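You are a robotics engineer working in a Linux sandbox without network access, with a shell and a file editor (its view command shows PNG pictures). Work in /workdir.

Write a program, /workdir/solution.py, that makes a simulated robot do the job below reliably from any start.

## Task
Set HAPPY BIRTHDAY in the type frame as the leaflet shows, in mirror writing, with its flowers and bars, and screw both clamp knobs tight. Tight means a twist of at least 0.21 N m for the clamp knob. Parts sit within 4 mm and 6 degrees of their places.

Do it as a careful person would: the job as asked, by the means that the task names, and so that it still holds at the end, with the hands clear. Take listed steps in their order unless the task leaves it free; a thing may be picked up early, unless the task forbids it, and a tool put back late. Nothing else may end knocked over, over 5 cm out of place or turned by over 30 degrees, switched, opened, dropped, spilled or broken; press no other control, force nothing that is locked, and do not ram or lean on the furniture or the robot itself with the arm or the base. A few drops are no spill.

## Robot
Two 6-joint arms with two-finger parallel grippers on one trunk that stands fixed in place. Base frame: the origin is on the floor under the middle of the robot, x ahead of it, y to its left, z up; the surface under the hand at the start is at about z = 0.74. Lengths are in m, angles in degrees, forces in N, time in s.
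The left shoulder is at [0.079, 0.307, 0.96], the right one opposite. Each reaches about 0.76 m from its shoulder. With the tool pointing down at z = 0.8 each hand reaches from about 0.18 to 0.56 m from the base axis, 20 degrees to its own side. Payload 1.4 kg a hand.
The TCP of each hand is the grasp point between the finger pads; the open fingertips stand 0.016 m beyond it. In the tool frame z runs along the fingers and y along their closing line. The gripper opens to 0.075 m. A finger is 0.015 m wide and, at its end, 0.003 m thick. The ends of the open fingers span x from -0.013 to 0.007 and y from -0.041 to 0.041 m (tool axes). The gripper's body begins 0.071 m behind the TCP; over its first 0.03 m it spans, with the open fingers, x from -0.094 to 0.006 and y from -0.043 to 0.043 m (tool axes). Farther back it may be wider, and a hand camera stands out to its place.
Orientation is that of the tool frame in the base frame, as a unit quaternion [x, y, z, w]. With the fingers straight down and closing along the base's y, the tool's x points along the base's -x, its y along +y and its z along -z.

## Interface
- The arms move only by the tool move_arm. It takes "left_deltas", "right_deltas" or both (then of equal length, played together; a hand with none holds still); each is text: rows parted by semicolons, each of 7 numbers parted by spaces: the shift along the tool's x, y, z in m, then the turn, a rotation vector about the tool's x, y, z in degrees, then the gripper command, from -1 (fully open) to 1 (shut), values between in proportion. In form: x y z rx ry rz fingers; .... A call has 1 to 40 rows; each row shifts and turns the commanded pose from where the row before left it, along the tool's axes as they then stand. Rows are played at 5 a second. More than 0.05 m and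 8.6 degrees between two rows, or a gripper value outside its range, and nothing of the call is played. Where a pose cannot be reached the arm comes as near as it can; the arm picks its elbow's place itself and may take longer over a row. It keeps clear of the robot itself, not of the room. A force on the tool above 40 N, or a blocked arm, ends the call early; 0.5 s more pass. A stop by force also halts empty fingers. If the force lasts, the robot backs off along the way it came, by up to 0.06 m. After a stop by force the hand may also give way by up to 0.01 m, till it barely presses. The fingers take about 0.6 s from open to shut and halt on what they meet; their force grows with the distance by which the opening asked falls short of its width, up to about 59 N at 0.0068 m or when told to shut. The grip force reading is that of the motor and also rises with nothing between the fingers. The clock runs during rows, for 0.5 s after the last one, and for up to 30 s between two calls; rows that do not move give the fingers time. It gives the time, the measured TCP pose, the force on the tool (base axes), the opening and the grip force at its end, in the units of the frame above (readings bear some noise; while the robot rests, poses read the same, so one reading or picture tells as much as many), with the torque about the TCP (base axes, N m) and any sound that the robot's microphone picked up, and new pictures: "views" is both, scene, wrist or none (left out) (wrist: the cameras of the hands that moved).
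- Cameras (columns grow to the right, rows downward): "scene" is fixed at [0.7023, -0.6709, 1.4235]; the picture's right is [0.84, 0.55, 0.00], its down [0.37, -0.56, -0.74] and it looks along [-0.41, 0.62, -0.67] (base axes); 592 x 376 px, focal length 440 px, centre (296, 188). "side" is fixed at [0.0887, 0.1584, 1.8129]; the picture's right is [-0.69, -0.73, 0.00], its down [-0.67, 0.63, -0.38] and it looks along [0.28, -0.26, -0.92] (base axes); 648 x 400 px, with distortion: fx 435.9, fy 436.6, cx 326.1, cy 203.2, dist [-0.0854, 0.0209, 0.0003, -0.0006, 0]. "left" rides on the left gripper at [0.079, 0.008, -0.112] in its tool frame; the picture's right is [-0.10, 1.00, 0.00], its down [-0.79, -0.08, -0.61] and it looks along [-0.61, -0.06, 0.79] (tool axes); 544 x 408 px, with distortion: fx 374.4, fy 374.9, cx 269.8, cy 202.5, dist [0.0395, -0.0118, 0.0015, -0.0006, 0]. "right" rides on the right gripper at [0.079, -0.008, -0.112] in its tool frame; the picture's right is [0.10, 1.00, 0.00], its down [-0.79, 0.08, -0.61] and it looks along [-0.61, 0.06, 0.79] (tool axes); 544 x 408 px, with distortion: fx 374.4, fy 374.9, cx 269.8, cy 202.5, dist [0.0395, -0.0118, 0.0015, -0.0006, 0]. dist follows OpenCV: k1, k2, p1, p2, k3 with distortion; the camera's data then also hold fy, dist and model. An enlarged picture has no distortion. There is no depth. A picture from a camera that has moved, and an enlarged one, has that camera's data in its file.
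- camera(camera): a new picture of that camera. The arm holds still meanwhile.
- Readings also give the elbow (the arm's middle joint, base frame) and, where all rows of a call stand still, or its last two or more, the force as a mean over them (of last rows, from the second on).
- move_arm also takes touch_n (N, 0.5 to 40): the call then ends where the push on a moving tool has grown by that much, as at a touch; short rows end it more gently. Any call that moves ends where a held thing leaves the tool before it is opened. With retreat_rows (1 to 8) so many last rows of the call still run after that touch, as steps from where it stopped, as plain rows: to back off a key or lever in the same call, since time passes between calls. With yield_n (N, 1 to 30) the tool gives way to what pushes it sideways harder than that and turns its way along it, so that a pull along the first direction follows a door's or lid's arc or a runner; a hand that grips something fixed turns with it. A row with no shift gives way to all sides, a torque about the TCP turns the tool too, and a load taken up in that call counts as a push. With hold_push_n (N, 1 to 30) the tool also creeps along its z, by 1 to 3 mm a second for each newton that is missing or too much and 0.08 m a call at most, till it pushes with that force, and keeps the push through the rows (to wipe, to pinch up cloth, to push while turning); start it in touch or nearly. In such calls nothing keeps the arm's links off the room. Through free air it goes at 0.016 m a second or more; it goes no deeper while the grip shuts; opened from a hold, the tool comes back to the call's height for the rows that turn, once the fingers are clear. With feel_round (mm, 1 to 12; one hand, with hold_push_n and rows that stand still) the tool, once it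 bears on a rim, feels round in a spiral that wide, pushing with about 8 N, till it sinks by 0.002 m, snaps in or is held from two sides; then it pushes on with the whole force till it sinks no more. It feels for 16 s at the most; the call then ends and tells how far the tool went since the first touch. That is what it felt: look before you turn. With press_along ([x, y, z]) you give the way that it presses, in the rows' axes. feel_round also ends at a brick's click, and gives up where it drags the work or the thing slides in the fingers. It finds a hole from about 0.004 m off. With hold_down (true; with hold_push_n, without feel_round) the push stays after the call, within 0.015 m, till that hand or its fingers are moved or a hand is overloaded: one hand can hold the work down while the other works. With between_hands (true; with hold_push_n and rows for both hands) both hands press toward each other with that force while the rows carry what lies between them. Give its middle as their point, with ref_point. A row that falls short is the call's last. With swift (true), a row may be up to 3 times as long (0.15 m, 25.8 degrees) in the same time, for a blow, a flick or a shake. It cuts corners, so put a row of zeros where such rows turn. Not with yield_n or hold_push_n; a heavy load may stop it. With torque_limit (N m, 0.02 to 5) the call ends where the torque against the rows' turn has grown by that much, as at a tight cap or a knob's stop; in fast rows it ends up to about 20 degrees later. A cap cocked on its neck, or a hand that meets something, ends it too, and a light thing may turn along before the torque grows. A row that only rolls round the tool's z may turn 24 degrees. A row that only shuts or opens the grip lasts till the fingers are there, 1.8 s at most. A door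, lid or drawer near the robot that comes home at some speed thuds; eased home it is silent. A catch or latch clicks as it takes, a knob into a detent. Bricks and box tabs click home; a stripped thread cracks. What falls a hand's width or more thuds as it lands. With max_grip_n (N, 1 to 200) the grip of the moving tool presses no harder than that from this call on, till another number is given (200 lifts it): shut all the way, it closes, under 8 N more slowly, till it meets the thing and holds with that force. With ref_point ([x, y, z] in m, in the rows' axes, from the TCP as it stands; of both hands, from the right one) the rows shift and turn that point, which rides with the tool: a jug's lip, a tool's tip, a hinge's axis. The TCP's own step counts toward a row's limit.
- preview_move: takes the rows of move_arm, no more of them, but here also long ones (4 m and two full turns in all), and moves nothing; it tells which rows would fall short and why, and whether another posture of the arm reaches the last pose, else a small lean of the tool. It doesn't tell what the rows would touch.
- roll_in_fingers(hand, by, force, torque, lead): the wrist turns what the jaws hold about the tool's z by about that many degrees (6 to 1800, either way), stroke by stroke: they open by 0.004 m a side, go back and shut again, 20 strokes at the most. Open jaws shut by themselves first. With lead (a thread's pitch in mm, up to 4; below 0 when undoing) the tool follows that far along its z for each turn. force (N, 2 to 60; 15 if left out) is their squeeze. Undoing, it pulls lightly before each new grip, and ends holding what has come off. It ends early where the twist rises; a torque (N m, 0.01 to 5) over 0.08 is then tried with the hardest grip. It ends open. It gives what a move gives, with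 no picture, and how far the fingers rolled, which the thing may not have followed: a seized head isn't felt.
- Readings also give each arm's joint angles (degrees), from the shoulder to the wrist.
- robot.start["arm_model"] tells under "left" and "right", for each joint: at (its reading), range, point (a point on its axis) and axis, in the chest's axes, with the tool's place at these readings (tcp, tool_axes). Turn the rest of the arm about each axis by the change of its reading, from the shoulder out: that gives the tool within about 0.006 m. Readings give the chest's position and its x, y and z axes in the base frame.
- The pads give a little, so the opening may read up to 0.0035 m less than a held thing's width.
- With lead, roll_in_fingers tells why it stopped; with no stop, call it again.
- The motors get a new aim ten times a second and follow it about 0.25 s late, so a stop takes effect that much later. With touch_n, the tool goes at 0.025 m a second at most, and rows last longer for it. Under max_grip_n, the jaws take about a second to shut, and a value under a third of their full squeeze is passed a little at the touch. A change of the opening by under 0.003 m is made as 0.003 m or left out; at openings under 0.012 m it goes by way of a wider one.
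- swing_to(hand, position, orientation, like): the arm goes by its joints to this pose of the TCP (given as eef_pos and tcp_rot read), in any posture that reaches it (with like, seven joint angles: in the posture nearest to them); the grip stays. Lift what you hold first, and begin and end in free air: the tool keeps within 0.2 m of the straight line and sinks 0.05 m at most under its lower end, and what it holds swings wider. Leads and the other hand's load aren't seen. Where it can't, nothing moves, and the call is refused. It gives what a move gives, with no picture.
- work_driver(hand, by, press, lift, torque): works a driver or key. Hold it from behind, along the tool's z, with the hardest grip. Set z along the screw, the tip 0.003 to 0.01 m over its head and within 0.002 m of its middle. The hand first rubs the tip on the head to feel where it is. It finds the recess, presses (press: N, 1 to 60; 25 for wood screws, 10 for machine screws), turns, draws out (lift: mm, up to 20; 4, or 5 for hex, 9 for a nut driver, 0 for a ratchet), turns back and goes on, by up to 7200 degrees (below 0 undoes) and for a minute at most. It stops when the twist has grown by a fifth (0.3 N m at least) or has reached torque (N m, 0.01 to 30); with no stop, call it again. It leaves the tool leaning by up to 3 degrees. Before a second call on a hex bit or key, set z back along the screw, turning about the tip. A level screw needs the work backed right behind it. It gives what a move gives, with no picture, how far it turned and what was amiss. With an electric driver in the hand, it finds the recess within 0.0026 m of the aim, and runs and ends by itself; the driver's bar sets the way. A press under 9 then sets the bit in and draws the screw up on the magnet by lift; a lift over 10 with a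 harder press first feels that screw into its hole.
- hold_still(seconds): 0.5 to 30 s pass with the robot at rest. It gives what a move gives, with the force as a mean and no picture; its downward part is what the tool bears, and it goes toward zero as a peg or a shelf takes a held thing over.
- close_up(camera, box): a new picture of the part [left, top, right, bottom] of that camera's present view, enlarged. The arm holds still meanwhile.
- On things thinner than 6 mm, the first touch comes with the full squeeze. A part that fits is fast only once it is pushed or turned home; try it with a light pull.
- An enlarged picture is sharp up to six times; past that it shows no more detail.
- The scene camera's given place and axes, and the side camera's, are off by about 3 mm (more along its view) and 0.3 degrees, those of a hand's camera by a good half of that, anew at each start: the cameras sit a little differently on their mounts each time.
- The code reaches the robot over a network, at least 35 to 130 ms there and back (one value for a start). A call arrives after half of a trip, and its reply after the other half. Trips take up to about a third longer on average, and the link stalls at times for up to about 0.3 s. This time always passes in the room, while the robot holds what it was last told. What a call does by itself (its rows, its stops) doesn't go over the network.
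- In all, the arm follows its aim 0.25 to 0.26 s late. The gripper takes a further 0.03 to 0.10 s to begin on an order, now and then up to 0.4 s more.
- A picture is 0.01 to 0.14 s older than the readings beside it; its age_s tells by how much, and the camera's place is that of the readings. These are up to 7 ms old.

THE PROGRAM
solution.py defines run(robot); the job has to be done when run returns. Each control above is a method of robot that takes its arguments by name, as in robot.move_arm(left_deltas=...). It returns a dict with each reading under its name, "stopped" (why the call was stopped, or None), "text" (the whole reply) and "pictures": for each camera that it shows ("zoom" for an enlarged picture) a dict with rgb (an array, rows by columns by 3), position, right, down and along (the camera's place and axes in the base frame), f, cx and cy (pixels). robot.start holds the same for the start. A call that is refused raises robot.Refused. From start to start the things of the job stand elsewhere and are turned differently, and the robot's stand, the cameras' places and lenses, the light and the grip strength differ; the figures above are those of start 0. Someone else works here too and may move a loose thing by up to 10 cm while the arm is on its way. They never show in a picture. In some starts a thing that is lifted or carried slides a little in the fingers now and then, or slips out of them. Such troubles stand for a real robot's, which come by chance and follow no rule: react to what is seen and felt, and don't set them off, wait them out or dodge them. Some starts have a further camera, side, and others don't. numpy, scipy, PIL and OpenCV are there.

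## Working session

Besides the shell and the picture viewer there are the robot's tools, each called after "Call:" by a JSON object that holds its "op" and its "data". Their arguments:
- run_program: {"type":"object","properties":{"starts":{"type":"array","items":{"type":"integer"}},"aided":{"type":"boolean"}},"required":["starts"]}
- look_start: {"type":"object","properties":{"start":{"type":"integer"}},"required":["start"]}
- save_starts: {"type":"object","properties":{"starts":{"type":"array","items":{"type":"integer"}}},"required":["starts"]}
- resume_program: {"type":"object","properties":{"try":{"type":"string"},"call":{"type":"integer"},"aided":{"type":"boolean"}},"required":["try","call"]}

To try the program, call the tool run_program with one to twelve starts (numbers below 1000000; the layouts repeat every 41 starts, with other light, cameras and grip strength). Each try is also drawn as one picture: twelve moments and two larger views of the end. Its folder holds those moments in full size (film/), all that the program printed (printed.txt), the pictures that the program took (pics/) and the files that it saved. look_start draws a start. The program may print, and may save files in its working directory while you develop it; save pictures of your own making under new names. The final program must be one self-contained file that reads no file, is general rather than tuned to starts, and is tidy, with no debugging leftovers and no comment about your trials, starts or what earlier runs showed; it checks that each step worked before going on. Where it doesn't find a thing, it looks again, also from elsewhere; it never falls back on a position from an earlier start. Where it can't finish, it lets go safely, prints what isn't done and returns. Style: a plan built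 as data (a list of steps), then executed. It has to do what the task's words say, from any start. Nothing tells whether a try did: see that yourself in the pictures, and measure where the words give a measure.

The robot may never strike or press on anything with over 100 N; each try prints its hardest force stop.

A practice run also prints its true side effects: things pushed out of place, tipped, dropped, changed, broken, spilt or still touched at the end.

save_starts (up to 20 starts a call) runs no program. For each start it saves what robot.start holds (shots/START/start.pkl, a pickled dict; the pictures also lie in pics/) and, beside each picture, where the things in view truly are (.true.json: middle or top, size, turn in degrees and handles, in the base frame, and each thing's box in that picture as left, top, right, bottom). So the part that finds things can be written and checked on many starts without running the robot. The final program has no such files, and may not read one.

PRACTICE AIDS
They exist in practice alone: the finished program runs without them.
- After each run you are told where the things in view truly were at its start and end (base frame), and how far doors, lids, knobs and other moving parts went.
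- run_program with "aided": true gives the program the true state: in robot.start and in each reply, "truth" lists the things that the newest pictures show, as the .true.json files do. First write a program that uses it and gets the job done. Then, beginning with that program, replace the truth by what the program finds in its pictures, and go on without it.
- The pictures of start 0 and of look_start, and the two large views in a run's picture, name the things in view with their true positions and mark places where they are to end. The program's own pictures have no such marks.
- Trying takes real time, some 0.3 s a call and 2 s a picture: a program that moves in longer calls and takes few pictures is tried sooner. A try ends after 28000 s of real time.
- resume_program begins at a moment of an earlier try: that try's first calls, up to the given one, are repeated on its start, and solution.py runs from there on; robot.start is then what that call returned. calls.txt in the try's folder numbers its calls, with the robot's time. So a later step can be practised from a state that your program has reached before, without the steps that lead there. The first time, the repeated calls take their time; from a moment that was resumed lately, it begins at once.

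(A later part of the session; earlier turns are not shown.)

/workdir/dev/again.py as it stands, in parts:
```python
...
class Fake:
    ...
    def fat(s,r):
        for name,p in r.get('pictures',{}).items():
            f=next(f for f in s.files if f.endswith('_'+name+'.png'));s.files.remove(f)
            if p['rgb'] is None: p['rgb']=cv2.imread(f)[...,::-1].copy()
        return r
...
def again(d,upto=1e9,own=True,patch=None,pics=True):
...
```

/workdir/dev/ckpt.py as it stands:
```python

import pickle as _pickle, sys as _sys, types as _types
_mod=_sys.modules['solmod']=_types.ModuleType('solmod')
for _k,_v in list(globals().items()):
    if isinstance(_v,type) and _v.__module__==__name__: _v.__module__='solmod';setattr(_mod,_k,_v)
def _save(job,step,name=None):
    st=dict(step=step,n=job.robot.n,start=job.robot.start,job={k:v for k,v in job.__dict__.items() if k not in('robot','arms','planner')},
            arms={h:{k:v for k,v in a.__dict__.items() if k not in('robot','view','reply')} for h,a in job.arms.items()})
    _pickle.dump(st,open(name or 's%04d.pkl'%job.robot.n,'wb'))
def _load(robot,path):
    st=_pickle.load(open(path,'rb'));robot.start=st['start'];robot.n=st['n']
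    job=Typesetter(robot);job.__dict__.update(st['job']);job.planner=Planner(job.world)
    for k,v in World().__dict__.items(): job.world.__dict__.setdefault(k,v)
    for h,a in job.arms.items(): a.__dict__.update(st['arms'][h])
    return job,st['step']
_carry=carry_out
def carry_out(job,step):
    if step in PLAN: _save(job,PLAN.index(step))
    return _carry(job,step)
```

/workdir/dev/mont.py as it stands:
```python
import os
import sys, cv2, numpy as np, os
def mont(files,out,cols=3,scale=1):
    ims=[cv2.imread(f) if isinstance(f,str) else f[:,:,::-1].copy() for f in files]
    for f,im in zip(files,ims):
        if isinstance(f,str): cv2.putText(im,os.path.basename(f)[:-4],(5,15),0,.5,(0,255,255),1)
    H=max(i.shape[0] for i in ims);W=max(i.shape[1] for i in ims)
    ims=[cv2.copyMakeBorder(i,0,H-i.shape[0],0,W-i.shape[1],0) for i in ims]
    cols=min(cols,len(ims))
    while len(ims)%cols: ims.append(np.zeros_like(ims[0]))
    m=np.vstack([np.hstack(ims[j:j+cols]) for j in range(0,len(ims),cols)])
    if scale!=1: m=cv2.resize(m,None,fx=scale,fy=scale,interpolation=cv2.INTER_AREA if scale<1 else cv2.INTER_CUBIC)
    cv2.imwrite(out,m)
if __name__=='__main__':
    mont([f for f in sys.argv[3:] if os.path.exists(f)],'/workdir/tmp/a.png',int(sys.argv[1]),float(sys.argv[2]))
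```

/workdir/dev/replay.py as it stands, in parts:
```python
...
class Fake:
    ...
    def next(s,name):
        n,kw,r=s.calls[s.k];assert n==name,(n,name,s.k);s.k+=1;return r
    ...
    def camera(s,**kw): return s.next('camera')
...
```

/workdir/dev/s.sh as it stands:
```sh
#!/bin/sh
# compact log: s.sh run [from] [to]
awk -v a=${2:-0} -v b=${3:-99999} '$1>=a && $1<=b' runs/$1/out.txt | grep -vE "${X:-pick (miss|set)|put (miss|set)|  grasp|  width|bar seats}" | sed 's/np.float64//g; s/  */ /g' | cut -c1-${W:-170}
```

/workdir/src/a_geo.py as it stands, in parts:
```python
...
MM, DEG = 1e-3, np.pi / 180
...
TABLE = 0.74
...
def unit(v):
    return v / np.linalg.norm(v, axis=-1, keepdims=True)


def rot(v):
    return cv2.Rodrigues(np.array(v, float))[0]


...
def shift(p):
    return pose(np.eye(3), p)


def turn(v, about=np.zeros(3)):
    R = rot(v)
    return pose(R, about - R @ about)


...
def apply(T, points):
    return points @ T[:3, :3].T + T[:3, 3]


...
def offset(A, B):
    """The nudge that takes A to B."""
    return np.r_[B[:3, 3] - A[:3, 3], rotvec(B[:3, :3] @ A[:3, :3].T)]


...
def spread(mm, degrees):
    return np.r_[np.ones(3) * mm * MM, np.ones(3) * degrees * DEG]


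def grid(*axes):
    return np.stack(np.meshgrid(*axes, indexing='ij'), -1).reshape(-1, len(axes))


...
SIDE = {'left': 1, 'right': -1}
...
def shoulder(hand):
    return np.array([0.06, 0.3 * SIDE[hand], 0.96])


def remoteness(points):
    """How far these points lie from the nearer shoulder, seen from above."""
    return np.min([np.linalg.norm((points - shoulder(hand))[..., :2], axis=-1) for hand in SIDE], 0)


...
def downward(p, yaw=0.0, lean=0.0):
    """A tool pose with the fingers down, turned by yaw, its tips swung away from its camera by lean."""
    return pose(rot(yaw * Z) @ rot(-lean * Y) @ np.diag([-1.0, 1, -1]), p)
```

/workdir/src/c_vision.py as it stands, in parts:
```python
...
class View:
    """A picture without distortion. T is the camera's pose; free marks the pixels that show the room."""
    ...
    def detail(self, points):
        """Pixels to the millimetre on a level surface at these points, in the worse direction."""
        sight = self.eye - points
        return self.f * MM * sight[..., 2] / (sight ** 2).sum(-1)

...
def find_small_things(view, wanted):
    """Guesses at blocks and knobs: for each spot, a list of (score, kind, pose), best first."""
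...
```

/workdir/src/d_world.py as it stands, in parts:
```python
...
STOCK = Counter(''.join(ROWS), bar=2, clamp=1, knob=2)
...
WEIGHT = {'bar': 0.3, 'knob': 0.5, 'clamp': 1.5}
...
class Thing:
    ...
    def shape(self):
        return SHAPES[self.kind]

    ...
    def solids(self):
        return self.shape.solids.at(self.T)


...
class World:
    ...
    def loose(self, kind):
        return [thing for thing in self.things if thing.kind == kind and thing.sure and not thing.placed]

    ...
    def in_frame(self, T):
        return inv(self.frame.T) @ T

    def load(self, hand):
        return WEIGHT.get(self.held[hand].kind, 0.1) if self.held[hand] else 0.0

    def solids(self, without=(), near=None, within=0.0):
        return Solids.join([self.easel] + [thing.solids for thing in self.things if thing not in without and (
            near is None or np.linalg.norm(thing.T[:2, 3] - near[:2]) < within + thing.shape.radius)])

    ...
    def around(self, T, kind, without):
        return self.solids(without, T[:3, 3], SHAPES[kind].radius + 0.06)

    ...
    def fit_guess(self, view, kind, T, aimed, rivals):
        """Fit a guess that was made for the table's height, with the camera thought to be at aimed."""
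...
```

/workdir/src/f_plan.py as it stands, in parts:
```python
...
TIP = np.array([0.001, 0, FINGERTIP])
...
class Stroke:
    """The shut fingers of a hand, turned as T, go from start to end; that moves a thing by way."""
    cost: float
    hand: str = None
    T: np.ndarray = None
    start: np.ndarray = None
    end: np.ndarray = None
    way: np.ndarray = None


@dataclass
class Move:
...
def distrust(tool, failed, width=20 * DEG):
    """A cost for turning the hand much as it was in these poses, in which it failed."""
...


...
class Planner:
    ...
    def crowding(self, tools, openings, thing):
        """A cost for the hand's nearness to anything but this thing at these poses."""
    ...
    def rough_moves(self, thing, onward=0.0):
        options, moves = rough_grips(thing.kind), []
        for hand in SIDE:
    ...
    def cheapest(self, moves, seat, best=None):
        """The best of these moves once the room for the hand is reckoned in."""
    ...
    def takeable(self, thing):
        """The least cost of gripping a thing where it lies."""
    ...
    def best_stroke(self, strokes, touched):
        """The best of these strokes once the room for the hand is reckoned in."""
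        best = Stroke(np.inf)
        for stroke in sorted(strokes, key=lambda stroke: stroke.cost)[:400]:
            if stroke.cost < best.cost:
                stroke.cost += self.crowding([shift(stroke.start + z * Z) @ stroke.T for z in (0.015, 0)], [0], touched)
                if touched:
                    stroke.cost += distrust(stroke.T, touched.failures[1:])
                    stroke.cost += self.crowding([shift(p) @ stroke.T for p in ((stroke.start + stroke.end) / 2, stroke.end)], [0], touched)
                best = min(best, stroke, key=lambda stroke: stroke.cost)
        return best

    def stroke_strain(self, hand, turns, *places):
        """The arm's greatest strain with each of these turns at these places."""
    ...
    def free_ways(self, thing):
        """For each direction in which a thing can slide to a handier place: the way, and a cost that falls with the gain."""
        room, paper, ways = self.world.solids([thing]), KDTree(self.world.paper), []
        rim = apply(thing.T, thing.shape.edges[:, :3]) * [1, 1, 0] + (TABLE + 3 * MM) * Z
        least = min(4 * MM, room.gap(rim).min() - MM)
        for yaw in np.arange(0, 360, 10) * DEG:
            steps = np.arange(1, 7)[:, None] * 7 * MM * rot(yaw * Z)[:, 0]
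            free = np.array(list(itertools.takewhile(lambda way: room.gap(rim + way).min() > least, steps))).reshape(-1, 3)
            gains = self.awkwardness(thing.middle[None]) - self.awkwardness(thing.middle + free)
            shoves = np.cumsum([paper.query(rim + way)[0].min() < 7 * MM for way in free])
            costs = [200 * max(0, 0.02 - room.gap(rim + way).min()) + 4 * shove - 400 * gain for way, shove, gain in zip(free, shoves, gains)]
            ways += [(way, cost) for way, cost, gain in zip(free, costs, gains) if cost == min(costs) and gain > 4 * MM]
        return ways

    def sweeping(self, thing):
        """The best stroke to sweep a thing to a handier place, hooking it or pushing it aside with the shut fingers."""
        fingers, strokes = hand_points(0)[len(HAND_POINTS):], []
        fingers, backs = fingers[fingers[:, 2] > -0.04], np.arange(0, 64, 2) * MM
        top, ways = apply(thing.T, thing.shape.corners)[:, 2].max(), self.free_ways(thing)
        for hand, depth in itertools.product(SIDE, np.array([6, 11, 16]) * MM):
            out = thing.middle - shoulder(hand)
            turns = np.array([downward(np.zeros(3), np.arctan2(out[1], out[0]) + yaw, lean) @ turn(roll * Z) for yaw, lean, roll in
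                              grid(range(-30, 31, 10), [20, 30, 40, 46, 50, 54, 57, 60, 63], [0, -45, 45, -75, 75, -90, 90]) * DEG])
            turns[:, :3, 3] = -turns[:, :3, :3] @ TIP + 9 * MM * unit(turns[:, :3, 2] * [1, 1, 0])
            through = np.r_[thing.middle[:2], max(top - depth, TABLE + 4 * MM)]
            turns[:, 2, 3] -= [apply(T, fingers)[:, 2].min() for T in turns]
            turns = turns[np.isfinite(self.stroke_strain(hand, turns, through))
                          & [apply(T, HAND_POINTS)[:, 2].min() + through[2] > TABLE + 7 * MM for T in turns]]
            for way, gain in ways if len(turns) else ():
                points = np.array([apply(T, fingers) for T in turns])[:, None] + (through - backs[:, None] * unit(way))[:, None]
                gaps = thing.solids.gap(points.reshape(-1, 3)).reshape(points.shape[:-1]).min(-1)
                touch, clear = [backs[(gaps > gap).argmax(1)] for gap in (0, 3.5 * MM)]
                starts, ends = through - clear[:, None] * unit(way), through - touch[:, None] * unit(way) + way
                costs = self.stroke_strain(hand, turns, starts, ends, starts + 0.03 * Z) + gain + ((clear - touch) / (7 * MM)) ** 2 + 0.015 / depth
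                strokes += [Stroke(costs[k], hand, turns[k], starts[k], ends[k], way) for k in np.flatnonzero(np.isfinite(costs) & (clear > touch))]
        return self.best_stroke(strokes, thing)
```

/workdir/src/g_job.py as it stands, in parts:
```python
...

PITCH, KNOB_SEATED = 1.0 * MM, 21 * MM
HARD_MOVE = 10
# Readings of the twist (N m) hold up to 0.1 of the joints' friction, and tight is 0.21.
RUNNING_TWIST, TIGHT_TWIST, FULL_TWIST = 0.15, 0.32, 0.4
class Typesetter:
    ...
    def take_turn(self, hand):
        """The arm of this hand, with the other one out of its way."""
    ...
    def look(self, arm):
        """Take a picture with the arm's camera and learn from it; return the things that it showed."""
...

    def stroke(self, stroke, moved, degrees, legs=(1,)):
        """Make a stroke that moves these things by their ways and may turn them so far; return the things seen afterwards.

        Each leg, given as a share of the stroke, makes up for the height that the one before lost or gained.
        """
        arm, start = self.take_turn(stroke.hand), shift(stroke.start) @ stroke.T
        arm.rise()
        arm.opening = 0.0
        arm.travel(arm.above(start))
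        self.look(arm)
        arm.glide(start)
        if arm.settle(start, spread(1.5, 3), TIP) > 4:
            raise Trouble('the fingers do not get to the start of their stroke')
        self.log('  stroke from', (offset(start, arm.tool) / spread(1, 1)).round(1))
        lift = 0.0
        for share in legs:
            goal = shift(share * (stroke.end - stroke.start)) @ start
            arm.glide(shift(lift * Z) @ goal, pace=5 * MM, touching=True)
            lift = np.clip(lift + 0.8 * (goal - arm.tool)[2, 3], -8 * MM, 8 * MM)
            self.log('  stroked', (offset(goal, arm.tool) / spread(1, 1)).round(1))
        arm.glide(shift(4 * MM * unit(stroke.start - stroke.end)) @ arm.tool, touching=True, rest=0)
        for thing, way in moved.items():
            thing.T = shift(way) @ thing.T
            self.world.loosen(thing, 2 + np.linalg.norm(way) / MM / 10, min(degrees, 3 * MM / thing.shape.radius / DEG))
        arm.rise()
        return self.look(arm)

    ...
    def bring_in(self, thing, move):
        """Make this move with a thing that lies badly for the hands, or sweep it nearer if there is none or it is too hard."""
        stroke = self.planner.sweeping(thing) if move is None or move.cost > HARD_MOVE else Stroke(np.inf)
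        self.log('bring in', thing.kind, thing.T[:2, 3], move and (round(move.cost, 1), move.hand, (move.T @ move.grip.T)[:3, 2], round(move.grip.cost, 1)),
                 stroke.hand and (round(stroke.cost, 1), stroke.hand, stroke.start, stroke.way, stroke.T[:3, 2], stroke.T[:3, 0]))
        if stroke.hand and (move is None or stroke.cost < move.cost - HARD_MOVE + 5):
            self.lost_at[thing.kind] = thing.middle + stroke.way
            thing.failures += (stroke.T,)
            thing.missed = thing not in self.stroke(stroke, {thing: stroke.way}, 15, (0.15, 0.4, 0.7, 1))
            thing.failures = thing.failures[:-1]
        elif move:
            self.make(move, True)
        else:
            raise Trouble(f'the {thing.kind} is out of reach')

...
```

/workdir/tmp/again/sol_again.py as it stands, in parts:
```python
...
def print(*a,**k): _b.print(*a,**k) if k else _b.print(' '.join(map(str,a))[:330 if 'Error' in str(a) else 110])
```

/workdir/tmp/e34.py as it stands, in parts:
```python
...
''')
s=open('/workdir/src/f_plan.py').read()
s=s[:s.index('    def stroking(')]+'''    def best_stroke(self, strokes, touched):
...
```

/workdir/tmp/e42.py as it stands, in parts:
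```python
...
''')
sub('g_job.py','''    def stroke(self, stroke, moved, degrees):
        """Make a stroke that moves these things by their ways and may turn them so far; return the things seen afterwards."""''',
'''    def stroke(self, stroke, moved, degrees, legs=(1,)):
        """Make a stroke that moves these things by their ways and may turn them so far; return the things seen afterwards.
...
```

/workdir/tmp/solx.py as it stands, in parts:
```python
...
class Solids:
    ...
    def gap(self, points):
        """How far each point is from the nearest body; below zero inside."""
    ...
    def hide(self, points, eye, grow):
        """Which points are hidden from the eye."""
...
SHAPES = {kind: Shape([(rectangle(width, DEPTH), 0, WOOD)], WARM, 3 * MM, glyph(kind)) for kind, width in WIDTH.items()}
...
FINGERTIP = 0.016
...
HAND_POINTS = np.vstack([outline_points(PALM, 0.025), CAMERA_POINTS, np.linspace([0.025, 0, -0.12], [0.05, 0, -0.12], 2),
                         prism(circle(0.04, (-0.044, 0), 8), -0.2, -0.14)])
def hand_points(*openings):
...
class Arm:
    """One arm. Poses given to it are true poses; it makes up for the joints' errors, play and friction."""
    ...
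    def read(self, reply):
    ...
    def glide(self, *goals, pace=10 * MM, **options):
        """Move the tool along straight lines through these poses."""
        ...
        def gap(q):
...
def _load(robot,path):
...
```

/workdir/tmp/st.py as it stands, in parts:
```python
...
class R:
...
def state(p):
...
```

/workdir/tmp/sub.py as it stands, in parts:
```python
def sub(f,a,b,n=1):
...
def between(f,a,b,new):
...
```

```bash
cd /workdir; cat tmp/rp.py tmp/st.py; cut -c1-200 runs/032_start17/out.txt | tail -12; ls runs/032_start17/*.jpg | tail -8
```

```text
import sys,os,pickle,glob
sys.path.insert(0,'/workdir/tmp');sys.path.insert(0,'/workdir/dev')
from st import *
import solx,again
def rp(run,ck,upto,patch=None,pics=False):
    """replay from checkpoint ck to call upto with the present sources"""
    d='/workdir/runs/'+run;fake=again.Fake(d,upto)
    def skip(r):
        for name in r.get('pictures',{}): fake.files.remove(next(f for f in fake.files if f.endswith('_'+name+'.png')))
    for _ in range(ck):
        n,k,r=pickle.load(fake.f);skip(r)
    fake.k=ck
    os.makedirs('/workdir/tmp/again',exist_ok=True);os.chdir('/workdir/tmp/again')
    rec=solx._Rec(fake);job,k=solx._load(rec,d+'/s%04d.pkl'%ck)
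    if not pics: solx.Typesetter.look=solx._look
    if patch: patch(job)
    try:
        for step in PLAN[k:]:
            if solx._carry(job,step): break
    except again.End as e: print('replay:',e)
    os.chdir('/workdir');return job
def feed(run,ck,upto,before=None,after=None):
    """only feed the logged readings and pictures to the filter"""
    d='/workdir/runs/'+run;fake=again.Fake(d,upto)
    for _ in range(ck):
        n,k,r=pickle.load(fake.f)
        for name in r.get('pictures',{}): fake.files.remove(next(f for f in fake.files if f.endswith('_'+name+'.png')))
    os.makedirs('/workdir/tmp/again',exist_ok=True);os.chdir('/workdir/tmp/again')
    job,k=solx._load(R(),d+'/s%04d.pkl'%ck)
    solx.Arm.picture=lambda s:View(s.robot.camera(s.hand)["pictures"][s.hand],s.hand)
    if before: before(job)
    for n in range(ck+1,upto+1):
        name,kw,r=pickle.load(fake.f);r=fake.fat(r) if 'refused' not in r else r;job.robot.n=n
        if name=='camera' and kw['camera'] in SIDE:
            job.robot.camera=lambda camera:r;print('call',n);seen=job.look(job.arms[kw['camera']])
            if after: after(job,n,job.arms[kw['camera']],seen)
        elif name!='camera' and 'refused' not in r:
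            job.arms[next((k[:-7] for k in kw if k.endswith('_deltas')),kw.get('hand'))].read(r)
    os.chdir('/workdir');return job
import sys,os,time,pickle,shutil
sys.path.insert(0,'/workdir/tmp')
src=''.join(open(f).read() for f in sorted(__import__('glob').glob('/workdir/src/*.py'))+['/workdir/dev/rec.py','/workdir/dev/ckpt.py'])
open('/workdir/tmp/solx.py','w').write(src)
from solx import *
import solx
class R:
    class Refused(Exception): pass
def state(p):
    job,k=solx._load(R(),p);return job
  79   187 scan {'knob': 1} 14
  81   191 scan {'knob': 1} 15
  83   195 bring in knob [ 0.791 -0.273] None (np.float64(1.7), 'right', array([ 0.805, -0.297,  0.757]), array([-0.021,  0.036,  0.   ]), array([ 0.883, -0.122, -0.454]), array([ 0.137,  0.991, -0.  
  89   208   stroke from [-0.9 -0.2 -1.2 -0.2 -0.8 -0.4]
  90   210   stroked [-1.9 -1.9 -8.5  0.1  0.8 -0.2]
  91   212   stroked [-0.6 -4.1  0.5 -0.1  0.5 -0.6]
  92   214   stroked [ 0.8 -4.4  4.9  0.   0.1 -0.8]
  93   216   stroked [ 2.4 -1.9  5.1 -0.1 -0.4 -0.8]
  97   219 scan {'knob': 1} 8
  99   227 scan {'knob': 1} 12
 101   230 scan {'knob': 1} 12
 103   234 scan {'knob': 1} 13
runs/032_start17/o0081.jpg
runs/032_start17/o0083.jpg
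runs/032_start17/o0085.jpg
runs/032_start17/o0096.jpg
runs/032_start17/o0099.jpg
runs/032_start17/o0101.jpg
runs/032_start17/o0103.jpg
runs/032_start17/o0105.jpg
```

```bash
cd /workdir; cat > tmp/q1.py <<'EOF'
from rp import *
import again
# feed a resumed run: its log starts at the checkpoint
def feed2(run,ckpath,upto,after):
    d='/workdir/runs/'+run;fake=again.Fake(d,10**6)
    os.makedirs('/workdir/tmp/again',exist_ok=True);os.chdir('/workdir/tmp/again')
    job,k=solx._load(R(),ckpath);n=job.robot.n
    solx.Arm.picture=lambda s:View(s.robot.camera(s.hand)["pictures"][s.hand],s.hand)
    while n<upto:
        n+=1;name,kw,r=pickle.load(fake.f);r=fake.fat(r) if 'refused' not in r else r;job.robot.n=n
        if name=='camera' and kw['camera'] in SIDE:
            job.robot.camera=lambda camera:r;seen=job.look(job.arms[kw['camera']]);after(job,n,job.arms[kw['camera']],seen)
        elif name=='hold_still':
            for a in job.arms.values(): a.read(r)
        elif name!='camera' and 'refused' not in r:
            job.arms[next((k[:-7] for k in kw if k.endswith('_deltas')),kw.get('hand'))].read(r)
    return job
def after(job,n,arm,seen):
    w,view=job.world,arm.view
    print(n,[(t.T[:2,3].round(3),round(t.merit,2),t.missed,t in seen) for t in w.things if t.kind=='knob' and t.T[0,3]>.7],len(seen))
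    if n>95:
        for o in find_small_things(view,lambda p:True):
            if o[0][1]=='knob':
                T=o[0][2];f=w.fit_guess(view,'knob',T,view.T,[t for t in w.things if t.kind=='knob'])
                print('   guess',T[:2,3],view.detail(T[:3,3]).round(2),w.easel.hide(T[None,:3,3]+.02*Z,view.eye,.015),f and (f.T[:3,3],round(f.share,2),round(f.shown,2),f.count))
if __name__=='__main__': feed2('032_start17','/workdir/runs/031_start17/s0050.pkl',105,after)
EOF
cd tmp; python q1.py 2>&1 | tail -30; cd ..; python dev/mont.py 2 0.5 runs/032_start17/o0099.jpg runs/032_start17/o0101.jpg runs/032_start17/o0103.jpg runs/032_start17/o0105.jpg
```

```text
56 [(array([ 0.779, -0.226]), np.float64(0.83), 0, False)] 0
65 [(array([ 0.783, -0.248]), np.float64(0.56), 0, True)] 1
67 [(array([ 0.783, -0.247]), np.float64(0.76), 0, True)] 1
78 [(array([ 0.783, -0.247]), np.float64(0.76), np.int64(0), False), (array([ 0.789, -0.273]), np.float64(0.67), 0, True)] 1
81 [(array([ 0.785, -0.248]), np.float64(0.76), np.int64(0), False), (array([ 0.794, -0.272]), np.float64(0.67), 0, True)] 3
83 [(array([ 0.785, -0.248]), np.float64(0.76), np.int64(0), False), (array([ 0.794, -0.272]), np.float64(0.67), 0, True)] 3
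85 [(array([ 0.793, -0.273]), np.float64(0.67), 0, True)] 1
96 [(array([ 0.793, -0.273]), np.float64(0.67), np.int64(0), False), (array([ 0.789, -0.255]), np.float64(0.71), 0, True)] 1
   guess [ 0.78  -0.247] 1.49 [False] (array([ 0.778, -0.246,  0.738]), np.float64(0.3), np.float64(1.0), np.int64(14))
99 [(array([ 0.794, -0.271]), np.float64(0.67), np.int64(0), False), (array([ 0.79 , -0.253]), np.float64(0.71), 0, True)] 4
   guess [ 0.795 -0.252] 0.68 [False] (array([ 0.79 , -0.252,  0.74 ]), np.float64(0.74), np.float64(1.0), np.int64(35))
101 [(array([ 0.794, -0.271]), np.float64(0.67), np.int64(0), False), (array([ 0.79 , -0.252]), np.float64(0.71), 0, True)] 5
   guess [ 0.792 -0.252] 0.81 [False] (array([ 0.79 , -0.252,  0.74 ]), np.float64(0.8), np.float64(1.0), np.int64(37))
103 [(array([ 0.794, -0.271]), np.float64(0.67), np.int64(0), False), (array([ 0.79 , -0.252]), np.float64(0.71), np.int64(0), False)] 7
105 [(array([ 0.794, -0.271]), np.float64(0.67), np.int64(0), False), (array([ 0.79 , -0.252]), np.float64(0.71), np.int64(0), False)] 0
```

View /workdir/tmp/a.png

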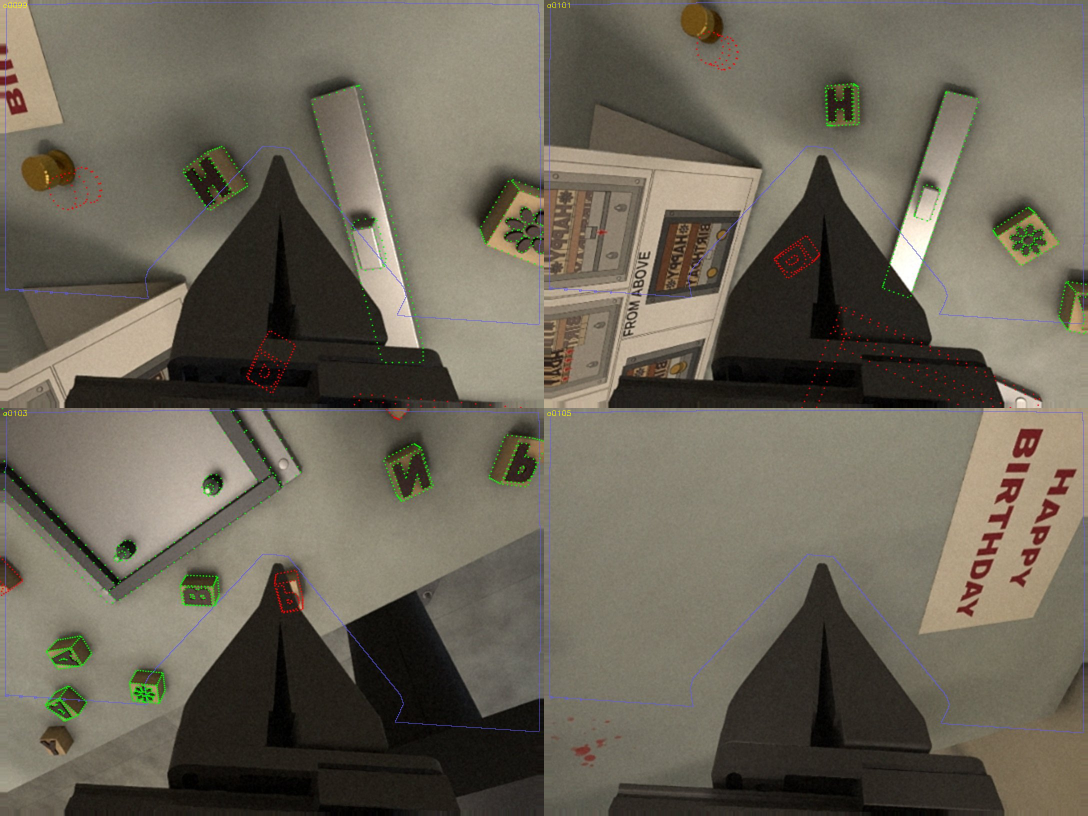

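```bash
cd /workdir/tmp; cat sub.py; cat > e43.py <<'EOF'
from sub import *
sub('d_world','''        return self.solids(without, T[:3, 3], SHAPES[kind].radius + 0.06)''',
'''        return self.solids([*without, *(t for t in self.things if t.missed)], T[:3, 3], SHAPES[kind].radius + 0.06)''')
sub('f_plan','''    """The shut fingers of a hand, turned as T, go from start to end; that moves a thing by way."""''',
'''    """The shut fingers of a hand, turned as T, go from start to end, aiming lower by press; that moves a thing by way."""''')
sub('f_plan','''    way: np.ndarray = None

''','''    way: np.ndarray = None
    press: float = 0.0

''')
s=open('/workdir/src/f_plan.py').read()
a=s.index('    def sweeping(self, thing):')
s=s[:a]+'''    def hooks(self, thing, yaw):
        """Poses of the shut hand, reaching along this heading, in which its fingertips lie just over a thing's far rim."""
        ahead, fingers = rot(yaw * Z)[:, 0], hand_points(0)[len(HAND_POINTS):]
        column = thing.middle + np.arange(40)[:, None] * MM * Z
        line = column[thing.solids.gap(column) < 0][-2] + np.arange(90)[:, None] * MM * ahead
        rim, heights, poses = line[thing.solids.gap(line) < 0][-1], np.arange(-10, 16)[:, None, None] * MM * Z, []
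        for lean, roll in grid([30, 40, 46, 50, 54, 57, 60, 63, 66], [0, -45, 45, -75, 75, -90, 90]) * DEG:
            T = downward(rim, yaw, lean) @ turn(roll * Z) @ shift(-TIP)
            T = shift((4 * MM - ((apply(T, fingers[fingers[:, 2] > FINGERTIP - MM]) - rim) @ ahead).min()) * ahead) @ T
            points = apply(T, fingers[fingers[:, 2] > -0.03]) + heights
            free = (thing.solids.gap(points.reshape(-1, 3)).reshape(len(heights), -1).min(1) > 0) & (points[..., 2].min(1) > TABLE + 5 * MM)
            poses += [shift(height) @ T for height in heights[free][:1, 0]]
        return np.array([T for T in poses if apply(T, HAND_POINTS)[:, 2].min() > TABLE + 8 * MM]).reshape(-1, 4, 4)

    def drawing(self, thing):
        """The best stroke to draw a thing to a handier place by leaning on its far rim, without tipping it."""
        strokes, ways, extents = [], self.free_ways(thing), np.ptp(thing.shape.corners, axis=0)
        tall, press = abs(thing.T[2, :3]) @ extents, (12 + 8 * WEIGHT.get(thing.kind, 0)) * MM
        for hand, aside in itertools.product(SIDE, np.arange(-40, 41, 10) * DEG):
            out = thing.middle - shoulder(hand)
            yaw = np.arctan2(out[1], out[0]) + aside
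            turns = self.hooks(thing, yaw) if np.hypot(*out[:2]) < 0.77 else ()
            for way, gain in ways if len(turns) else ():
                askew = np.arccos(np.clip(-unit(way) @ rot(yaw * Z)[:, 0], -1, 1)) / (25 * DEG)
                tipping = 1.5 * (tall * abs(unit(way) @ thing.T[:3, :3]) / extents).max() ** 6
                start, end = 2 * MM * Z, way + 5 * MM * unit(way)
                costs = self.stroke_strain(hand, turns, start, end, 0.03 * Z) + gain + askew ** 2 + tipping
                strokes += [Stroke(cost, hand, T, start, end, way, press) for cost, T in zip(costs, turns) if np.isfinite(cost) and askew < 2.5]
        return self.best_stroke(strokes, thing)


'''
open('/workdir/src/f_plan.py','w').write(s)
sub('f_plan','''        best = Stroke(np.inf)
        for stroke in sorted(strokes, key=lambda stroke: stroke.cost)[:400]:
            if stroke.cost < best.cost:
                stroke.cost += self.crowding([shift(stroke.start + z * Z) @ stroke.T for z in (0.015, 0)], [0], touched)
                if touched:
                    stroke.cost += distrust(stroke.T, touched.failures[1:])
                    stroke.cost += self.crowding([shift(p) @ stroke.T for p in ((stroke.start + stroke.end) / 2, stroke.end)], [0], touched)
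                best = min(best, stroke, key=lambda stroke: stroke.cost)
        return best''','''        best, at_start = Stroke(np.inf), {}
        for stroke in sorted(strokes, key=lambda stroke: stroke.cost):
            key = stroke.T.tobytes()
            if stroke.cost < best.cost and key not in at_start:
                at_start[key] = self.crowding([shift(stroke.start + z * Z) @ stroke.T for z in (0.015, 0)], [0], touched)
            stroke.cost += at_start.get(key, 0)
            if touched and stroke.cost < best.cost:
                stroke.cost += distrust(stroke.T, touched.failures[1:])
                stroke.cost += self.crowding([shift(share * stroke.end - 2 * MM * Z) @ stroke.T for share in (0.5, 1)], [0], touched)
            best = min(best, stroke, key=lambda stroke: stroke.cost)
        return best''')
sub('f_plan',"cost == min(costs) and gain > 4 * MM]","cost == min(costs) and gain > 8 * MM]")
between('g_job','    def stroke(self, stroke, moved, degrees, legs=(1,)):',"        arm, start = self.take_turn(stroke.hand)",'''    def stroke(self, stroke, moved, degrees):
        """Make a stroke that moves these things by their ways and may turn them so far; return the things seen afterwards."""
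''')
between('g_job','        lift = 0.0\n',"        for thing, way in moved.items():",'''        ends = [shift(p - stroke.press * Z) @ stroke.T for p in (stroke.start, stroke.end)]
        arm.glide(*ends[not stroke.press:], pace=5 * MM, touching=True)
        self.log('  stroked', (offset(shift(stroke.end) @ stroke.T, arm.tool) / spread(1, 1)).round(1))
        arm.glide(shift(4 * MM * unit(stroke.start - stroke.end) + stroke.press * Z) @ arm.tool, touching=True, rest=0)
''')
sub('g_job','''or sweep it nearer if there is none or it is too hard."""
        stroke = self.planner.sweeping(thing) if move is None or move.cost > HARD_MOVE else Stroke(np.inf)''','''or draw it nearer if that is the easier way."""
        stroke = self.planner.drawing(thing)''')
sub('g_job','stroke.cost < move.cost - HARD_MOVE + 5','stroke.cost < move.cost - 6')
sub('g_job','HARD_MOVE = 10\n','')
sub('g_job',', 15, (0.15, 0.4, 0.7, 1))',', 15)')
sub('g_job',"(round(stroke.cost, 1), stroke.hand, stroke.start, stroke.way,","(round(stroke.cost, 1), stroke.hand, stroke.T[:3, 3], stroke.way,")
EOF
python e43.py; cat > q2.py <<'EOF'
from st import *
import glob
for p in ['031_start17/s0050','031_start10/s0044','031_start4/s0059','031_start12/s0040','031_start18/s0036','031_start19/s0036','030_start13/s0039']:
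    job=state('/workdir/runs/'+p+'.pkl');w,pl=job.world,job.planner
    for t in [t for kind in STOCK for t in w.loose(kind) if w.in_frame(t.T)[0,3]>0 and pl.takeable(t)>6]:
        t0=time.time();s=pl.drawing(t);t1=time.time()-t0;m=pl.cheapest(pl.rough_moves(t),None)
        print(p,t.kind,t.T[:2,3],'r %.3f'%remoteness(t.middle),'rough',m and round(m.cost,1),'hook',s.hand and (round(float(s.cost),1),s.hand,s.way[:2],s.T[:3,2].round(2),s.T[:3,0].round(1),apply(s.T,TIP)),'%.1fs'%t1)
EOF
python q2.py
```

```text
def sub(f,a,b,n=1):
    f='/workdir/src/'+f;s=open(f).read();assert s.count(a)>=1,(f,a);assert n==0 or s.count(a)==1,('many',f,a);open(f,'w').write(s.replace(a,b))
def between(f,a,b,new):
    f='/workdir/src/'+f;s=open(f).read();i=s.index(a);j=s.index(b,i) if b else len(s);open(f,'w').write(s[:i]+new+s[j:])Traceback (most recent call last):
  File "/workdir/tmp/e43.py", line 2, in <module>
    sub('d_world','''        return self.solids(without, T[:3, 3], SHAPES[kind].radius + 0.06)''',
    ~~~^^^^^^^^^^^^^^^^^^^^^^^^^^^^^^^^^^^^^^^^^^^^^^^^^^^^^^^^^^^^^^^^^^^^^^^^^^^^^^^^^^^^^^^^^^^
    '''        return self.solids([*without, *(t for t in self.things if t.missed)], T[:3, 3], SHAPES[kind].radius + 0.06)''')
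    ^^^^^^^^^^^^^^^^^^^^^^^^^^^^^^^^^^^^^^^^^^^^^^^^^^^^^^^^^^^^^^^^^^^^^^^^^^^^^^^^^^^^^^^^^^^^^^^^^^^^^^^^^^^^^^^^^^^^^^^^^^
  File "/workdir/tmp/sub.py", line 2, in sub
    f='/workdir/src/'+f;s=open(f).read();assert s.count(a)>=1,(f,a);assert n==0 or s.count(a)==1,('many',f,a);open(f,'w').write(s.replace(a,b))
                          ~~~~^^^
FileNotFoundError: [Errno 2] No such file or directory: '/workdir/src/d_world'
Traceback (most recent call last):
  File "/workdir/tmp/q2.py", line 6, in <module>
    t0=time.time();s=pl.drawing(t);t1=time.time()-t0;m=pl.cheapest(pl.rough_moves(t),None)
                     ^^^^^^^^^^
AttributeError: 'Planner' object has no attribute 'drawing'. Did you mean: 'crowding'?
```

```bash
cd /workdir/tmp; sed -i "s#f='/workdir/src/'+f;#f='/workdir/src/'+f.removesuffix('.py')+'.py';#" sub.py; python e43.py && python q2.py
```

```text
031_start17/s0050 knob [ 0.779 -0.226] r 0.723 rough None hook (-18.0, 'right', array([-0.039, -0.014]), array([ 0.8 ,  0.39, -0.45]), array([ 0.3, -0.9, -0.2]), array([ 0.795, -0.218,  0.765])) 0.9s
031_start10/s0044 R [ 0.729 -0.016] r 0.727 rough None hook (-13.7, 'right', array([-0.036, -0.021]), array([ 0.84,  0.19, -0.5 ]), array([-0.3,  0.9, -0.2]), array([ 0.747, -0.012,  0.763])) 0.8s
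031_start10/s0044 bar [0.628 0.22 ] r 0.573 rough 4.7 hook (-5.6, 'left', array([-0.024, -0.014]), array([ 0.61,  0.38, -0.69]), array([-0. , -0.9, -0.5]), array([0.642, 0.229, 0.756])) 0.4s
031_start10/s0044 bar [0.784 0.287] r 0.724 rough 8.6 hook (-13.5, 'left', array([-0.041, -0.007]), array([ 0.84,  0.29, -0.45]), array([ 0.3, -0.9, -0. ]), array([0.801, 0.293, 0.758])) 0.4s
031_start4/s0059 Y [ 0.697 -0.015] r 0.698 rough 9.6 hook (-12.8, 'right', array([-0.032, -0.027]), array([ 0.72,  0.49, -0.5 ]), array([ 0.6, -0.8, -0. ]), array([ 0.712, -0.004,  0.762])) 0.8s
031_start4/s0059 R [0.7   0.065] r 0.682 rough 8.0 hook (-13.5, 'left', array([-0.039,  0.014]), array([ 0.84, -0.31, -0.45]), array([ 0.2,  0.9, -0.2]), array([0.718, 0.058, 0.762])) 0.7s
031_start4/s0059 bar [0.675 0.192] r 0.624 rough 13.6 hook (-5.9, 'left', array([-0.017,  0.03 ]), array([ 0.54, -0.64, -0.54]), array([ 0.3,  0.7, -0.6]), array([0.687, 0.176, 0.756])) 0.4s
031_start4/s0059 bar [0.626 0.198] r 0.575 rough 7.3 hook (-9.4, 'left', array([-0.021,  0.036]), array([ 0.46, -0.55, -0.69]), array([ 0.2,  0.8, -0.5]), array([0.638, 0.183, 0.754])) 0.7s
031_start4/s0059 knob [ 0.767 -0.335] r 0.708 rough None hook (-15.2, 'right', array([-0.041,  0.007]), array([ 0.84, -0.35, -0.41]), array([ 0.3,  0.9, -0.2]), array([ 0.784, -0.342,  0.766])) 0.7s
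031_start12/s0040 A [0.724 0.29 ] r 0.664 rough 4.0 hook (-21.6, 'left', array([-0.039,  0.014]), array([ 0.85, -0.32, -0.41]), array([ 0.2,  0.9, -0.2]), array([0.743, 0.283, 0.763])) 0.4s
031_start18/s0036 A [0.698 0.348] r 0.640 rough 2.8 hook (-30.6, 'left', array([-0.042,  0.   ]), array([ 0.84,  0.06, -0.54]), array([ 0.1, -1. , -0. ]), array([0.721, 0.349, 0.76 ])) 0.4s
031_start19/s0036 * [ 0.735 -0.306] r 0.675 rough 5.5 hook (-16.4, 'right', array([-0.041,  0.007]), array([ 0.9 , -0.17, -0.41]), array([ 0.1,  1. , -0.2]), array([ 0.755, -0.31 ,  0.762])) 0.5s
030_start13/s0039 bar [0.6   0.526] r 0.585 rough 7.9 hook (-13.8, 'left', array([-0.041,  0.007]), array([ 0.64, -0.08, -0.77]), array([-0.1,  1. , -0.2]), array([0.617, 0.523, 0.753])) 0.4s
```

```bash
cd /workdir/tmp; cat > e44.py <<'EOF'
from sub import *
sub('g_job','''        stroke = self.planner.drawing(thing)
''','''        stroke = self.planner.drawing(thing) if move is None or move.cost > EASY_MOVE else Stroke(np.inf)
''')
sub('g_job','stroke.cost < move.cost - 6','stroke.cost < move.cost - EASY_MOVE')
sub('g_job','PITCH, KNOB_SEATED = 1.0 * MM, 21 * MM\n','PITCH, KNOB_SEATED = 1.0 * MM, 21 * MM\nEASY_MOVE = 5\n')
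EOF
python e44.py; cd ..; X="scan|bar seats" W=200 sh dev/s.sh 031_start10 128 275
```

```text
 129 276 lies True [-4.7 2.4 -0.1 -0. 0. -0.1]
 129 276 == lay spacing bar 1
 129 276 move bar right cost 12.2 direct [ 0.425 -0.074] [-49.519 0. 19.899] [ 0.643 0. -0.766] 0.036000000000000004
 136 289 pick miss True [-0.2 -1.2 -0.3 -0.3 0.4 -0.5]
 136 289 pick set [-0.2 -1.2 -0.3 -0.3 0.4 -0.5]
 137 290 width 0.0171 0.018000000000000002 50.1
 139 292 grasp [(array([0.5, 0.1, 0.1, 0.1, 0. , 0. ]), 0.39), (array([ 6.4, 1.3, -1. , -0.4, 2.1, -0.7]), 0.68)]
 142 297 grasp [(array([ 0.1, 0.5, -0.1, -0.2, 0.1, -0.3]), 0.45), (array([ 1.3, 0.4, -1.5, -0.1, 0.2, -0.3]), 0.42)]
 144 300 grasp [(array([ 0.1, 0.5, -0.1, -0.2, 0. , -0.3]), 0.42), (array([ 1.5, 0.4, -1.8, -0.2, 0.1, -0.3]), 0.41)]
 144 300 put miss [-0. 0.4 0.1 -0.1 -0.1 0.1]
 144 300 put set [-0. 0.4 0.1 -0.1 -0.1 0.1]
 146 302 grasp [(array([ 0.1, 0. , -0. , -0.1, 0.1, -0.1]), 0.54), (array([ 1.5, -0. , -1.6, -0. , 0.1, -0.1]), 0.54)]
 146 302 put miss [ 2.9 1.5 9.3 0.4 -0.7 -0.3]
 153 311 put set [ 5. 2. 9.6 0.8 -2. -0.3]
 153 311 TROUBLE lay spacing bar 1 the bar does not get to its place
 157 315 lay down bar 0.9 [ 0.425 -0.075] [-0. 0. 1.] [-0. 0. 1.]
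 159 319 grasp [(array([ 0.2, -0.1, 0.1, -0. , 0.3, -0.1]), 0.61), (array([ 0.8, -0.1, -0.7, 0. , 0.4, -0.1]), 0.63)]
 161 321 grasp [(array([ 0.5, 0.1, 0. , -0.1, 0.1, -0.1]), 0.68), (array([ 1.9, 0. , -1.8, -0. , 0.2, -0.1]), 0.71)]
 161 321 put miss [-1.4 -2. -2.1 -0.1 0.3 -0.2]
 162 323 put set [-0.3 -1.2 -1.2 -0. -0.2 0.2]
 163 325 put down [-0.8 -1.2 0.3 -0.2 0.3 -0.2]
 167 329 lies True [ 0.2 -3.3 -0.1 0. -0. -1.3]
 167 329 move bar right cost 15.8 direct [ 0.425 -0.078] [-49.519 0. 19.899] [ 0.643 0. -0.766] 0.036000000000000004
 171 334 pick miss True [-0.3 0.6 -0.2 -0. 0.3 0.1]
 171 334 pick set [-0.3 0.6 -0.2 -0. 0.3 0.1]
 172 335 width 0.0169 0.018000000000000002 50.0
 174 337 grasp [(array([ 0.4, 0. , 0.2, 0. , 0.4, -0. ]), 0.51), (array([ 2.7, -0. , -1.6, 0.1, 0.2, -0. ]), 0.58)]
 176 341 grasp [(array([ 0.7, 0.1, 0.4, -0. , 0.8, -0.1]), 0.21), (array([ 5.1, 1. , -1.1, -0.3, 1.8, -0.6]), 0.38)]
 178 343 grasp [(array([ 0.2, 0.4, 0. , -0.1, 0.1, -0.2]), 0.33), (array([ 0.8, 0.6, -0.3, -0.2, 0.3, -0.4]), 0.36)]
 178 343 put miss [-1.3 0.1 -2.1 -0.1 0.4 0.1]
 178 343 put set [-1.3 0.1 -2.1 -0.1 0.4 0.1]
 180 345 grasp [(array([ 0.1, 0.1, -0.1, 0. , -0.2, -0. ]), 0.33), (array([ 5.4, 1.1, -0.9, -0.4, 2.1, -0.7]), 0.54)]
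 180 345 put miss [ 2.1 0.8 8.3 0.1 -0.5 0. ]
 187 354 put set [ 5.6 1.8 9.2 0.9 -2.4 -0.2]
 187 354 TROUBLE lay spacing bar 1 the bar does not get to its place
 191 359 lay down bar 0.9 [ 0.425 -0.075] [-0. 0. 1.] [-0. 0. 1.]
 193 362 grasp [(array([ 1.2, 0.1, 0.6, -0. , 0.9, -0.1]), 0.41), (array([ 3.9, 0.2, -1.5, 0.1, 0.9, -0.2]), 0.49)]
 195 365 grasp [(array([ 0.6, -0. , 0.2, 0.1, 0.2, 0.1]), 0.47), (array([ 5. , 1.1, -0. , -0.3, 2.2, -0.6]), 0.6)]
 195 365 put miss [-3.7 -2.7 -3.1 -1.3 1. 0.6]
 196 367 put set [-0.2 -0.4 -0.4 -0.5 0.6 -0.1]
 197 369 put down [-2.5 -0.7 0.4 -0.2 0.4 -0.1]
 201 373 lies True [-0.7 0.2 -0.1 0. -0. -1.2]
 201 373 move bar right cost 15.4 direct [ 0.424 -0.075] [-47.134 0. 21.356] [ 0.5 0. -0.866] 0.036000000000000004
 205 378 pick miss True [ 0.2 -0.6 -0.7 0.1 0. -0. ]
 205 378 pick set [ 0.2 -0.6 -0.7 0.1 0. -0. ]
 206 379 width 0.0171 0.018000000000000002 50.1
 208 381 grasp [(array([ 0. , -0.1, -0.1, 0.1, -0. , 0.1]), 0.48), (array([ 9.1, 1. , -0.3, -0.2, 3. , -0.6]), 0.6)]
 211 386 grasp [(array([-0.3, 0.1, -0.1, -0. , 0.1, -0.1]), 0.55), (array([-0.1, 0.2, -0.5, -0.1, 0.2, -0.1]), 0.55)]
 213 388 grasp [(array([-0. , 0.1, -0.1, -0. , 0.1, -0.1]), 0.64), (array([ 0.2, 0.1, -0.5, 0. , 0.2, -0.1]), 0.66)]
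 213 388 put miss [-1. 0.3 -1.3 -0.3 0.1 0.1]
 213 388 put set [-1. 0.3 -1.3 -0.3 0.1 0.1]
 215 391 grasp [(array([ 0.6, 0.1, -0.1, -0. , 0.1, -0.1]), 0.69), (array([ 1.9, -0. , -1.7, -0.1, 0.3, 0. ]), 0.67)]
 215 391 put miss [ 4.2 1.4 9.1 0.4 -1. -0.3]
 222 400 put set [ 3.5 1. 7.7 0.5 -1.7 -0.1]
 222 400 TROUBLE lay spacing bar 1 the bar does not get to its place
 226 404 lay down bar 0.9 [ 0.425 -0.075] [-0. -0. 1.] [-0. -0. 1.]
 228 408 grasp [(array([ 0.4, -0. , 0.2, 0.1, 0.5, 0. ]), 0.67), (array([ 1.5, -0.1, -1. , 0.1, 0.5, 0. ]), 0.69)]
 230 410 grasp [(array([0.2, 0. , 0.2, 0. , 0.5, 0. ]), 0.65), (array([ 2.4, -0.1, -1.5, 0.1, 0.2, 0. ]), 0.71)]
 230 410 put miss [-0.8 -0.1 -1.2 -0.2 0.3 -0.1]
 230 410 put set [-0.8 -0.1 -1.2 -0.2 0.3 -0.1]
 231 412 put down [-1.3 -0.4 1. -0.2 0.4 -0.1]
 235 417 lies True [ 0.1 0.2 -0. 0. 0. -0.7]
 235 417 move bar right cost 20.1 direct [ 0.425 -0.075] [-47.134 0. 21.356] [ 0.5 0. -0.866] 0.036000000000000004
 239 421 pick miss True [-0.9 -0.1 0.1 0.1 0. -0. ]
 239 421 pick set [-0.9 -0.1 0.1 0.1 0. -0. ]
 240 422 width 0.0168 0.018000000000000002 49.9
 242 425 grasp [(array([ 0.5, -0.1, 0. , 0.2, -0.1, 0.2]), 0.52), (array([ 6.7, 0.7, -0. , -0.1, 2.4, -0.3]), 0.69)]
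 245 429 grasp [(array([-0.3, 0.2, -0.1, -0.1, 0.2, -0.2]), 0.58), (array([-0.3, 0.2, -0.3, -0.1, 0.3, -0.2]), 0.6)]
 247 432 grasp [(array([-0.1, 0.2, -0. , -0.1, 0.1, -0.2]), 0.7), (array([ 1.3, 0.1, -1.2, -0.1, -0.1, -0.1]), 0.67)]
 247 432 put miss [-0.6 1.3 0.4 -0.2 0.2 0.3]
 247 432 put set [-0.6 1.3 0.4 -0.2 0.2 0.3]
 249 434 grasp [(array([ 0.3, 0.1, 0. , -0.1, 0.3, -0.2]), 0.7), (array([ 1.4, 0.1, -1.1, -0. , 0.4, -0.2]), 0.69)]
 249 434 put miss [ 1.3 1.4 8.3 0.1 -0.4 -0. ]
 256 443 put set [ 3.2 1.3 6.2 0.5 -1.6 -0.4]
 256 443 TROUBLE lay spacing bar 1 the bar does not get to its place
 260 448 lay down bar 1.1 [ 0.575 -0.3 ] [-0. -0. 1.] [-0. -0. 1.]
 262 451 grasp [(array([ 0.5, -0.2, -0. , 0.1, 0.5, 0.1]), 0.59), (array([ 4.5, -0.1, -2.4, 0. , 1.8, -0.1]), 0.8)]
 264 454 grasp [(array([ 0.8, 0. , -0.1, 0.1, -0.4, 0. ]), 0.78), (array([ 1.1, -0.1, -0.8, 0.2, -0.2, -0. ]), 0.78)]
 264 454 put miss [-0.8 -0.6 -0.9 -0.1 -0.1 -0.1]
 264 454 put set [-0.8 -0.6 -0.9 -0.1 -0.1 -0.1]
 265 456 put down [ 0.6 -0.5 1.1 -0. -0.1 -0.1]
 269 460 lies True [-11.1 -7.8 -0.1 -0.1 0.1 -0.5]
 269 460 move bar right cost 24.9 direct [ 0.567 -0.305] [-47.134 0. 21.356] [ 0.5 0. -0.866] 0.036000000000000004
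 273 465 pick miss True [ 0.6 2. -0.2 -0. 0.1 0. ]
 275 468 pick set [-1.3 -1. -0.8 0. 0.5 -0.2]
```

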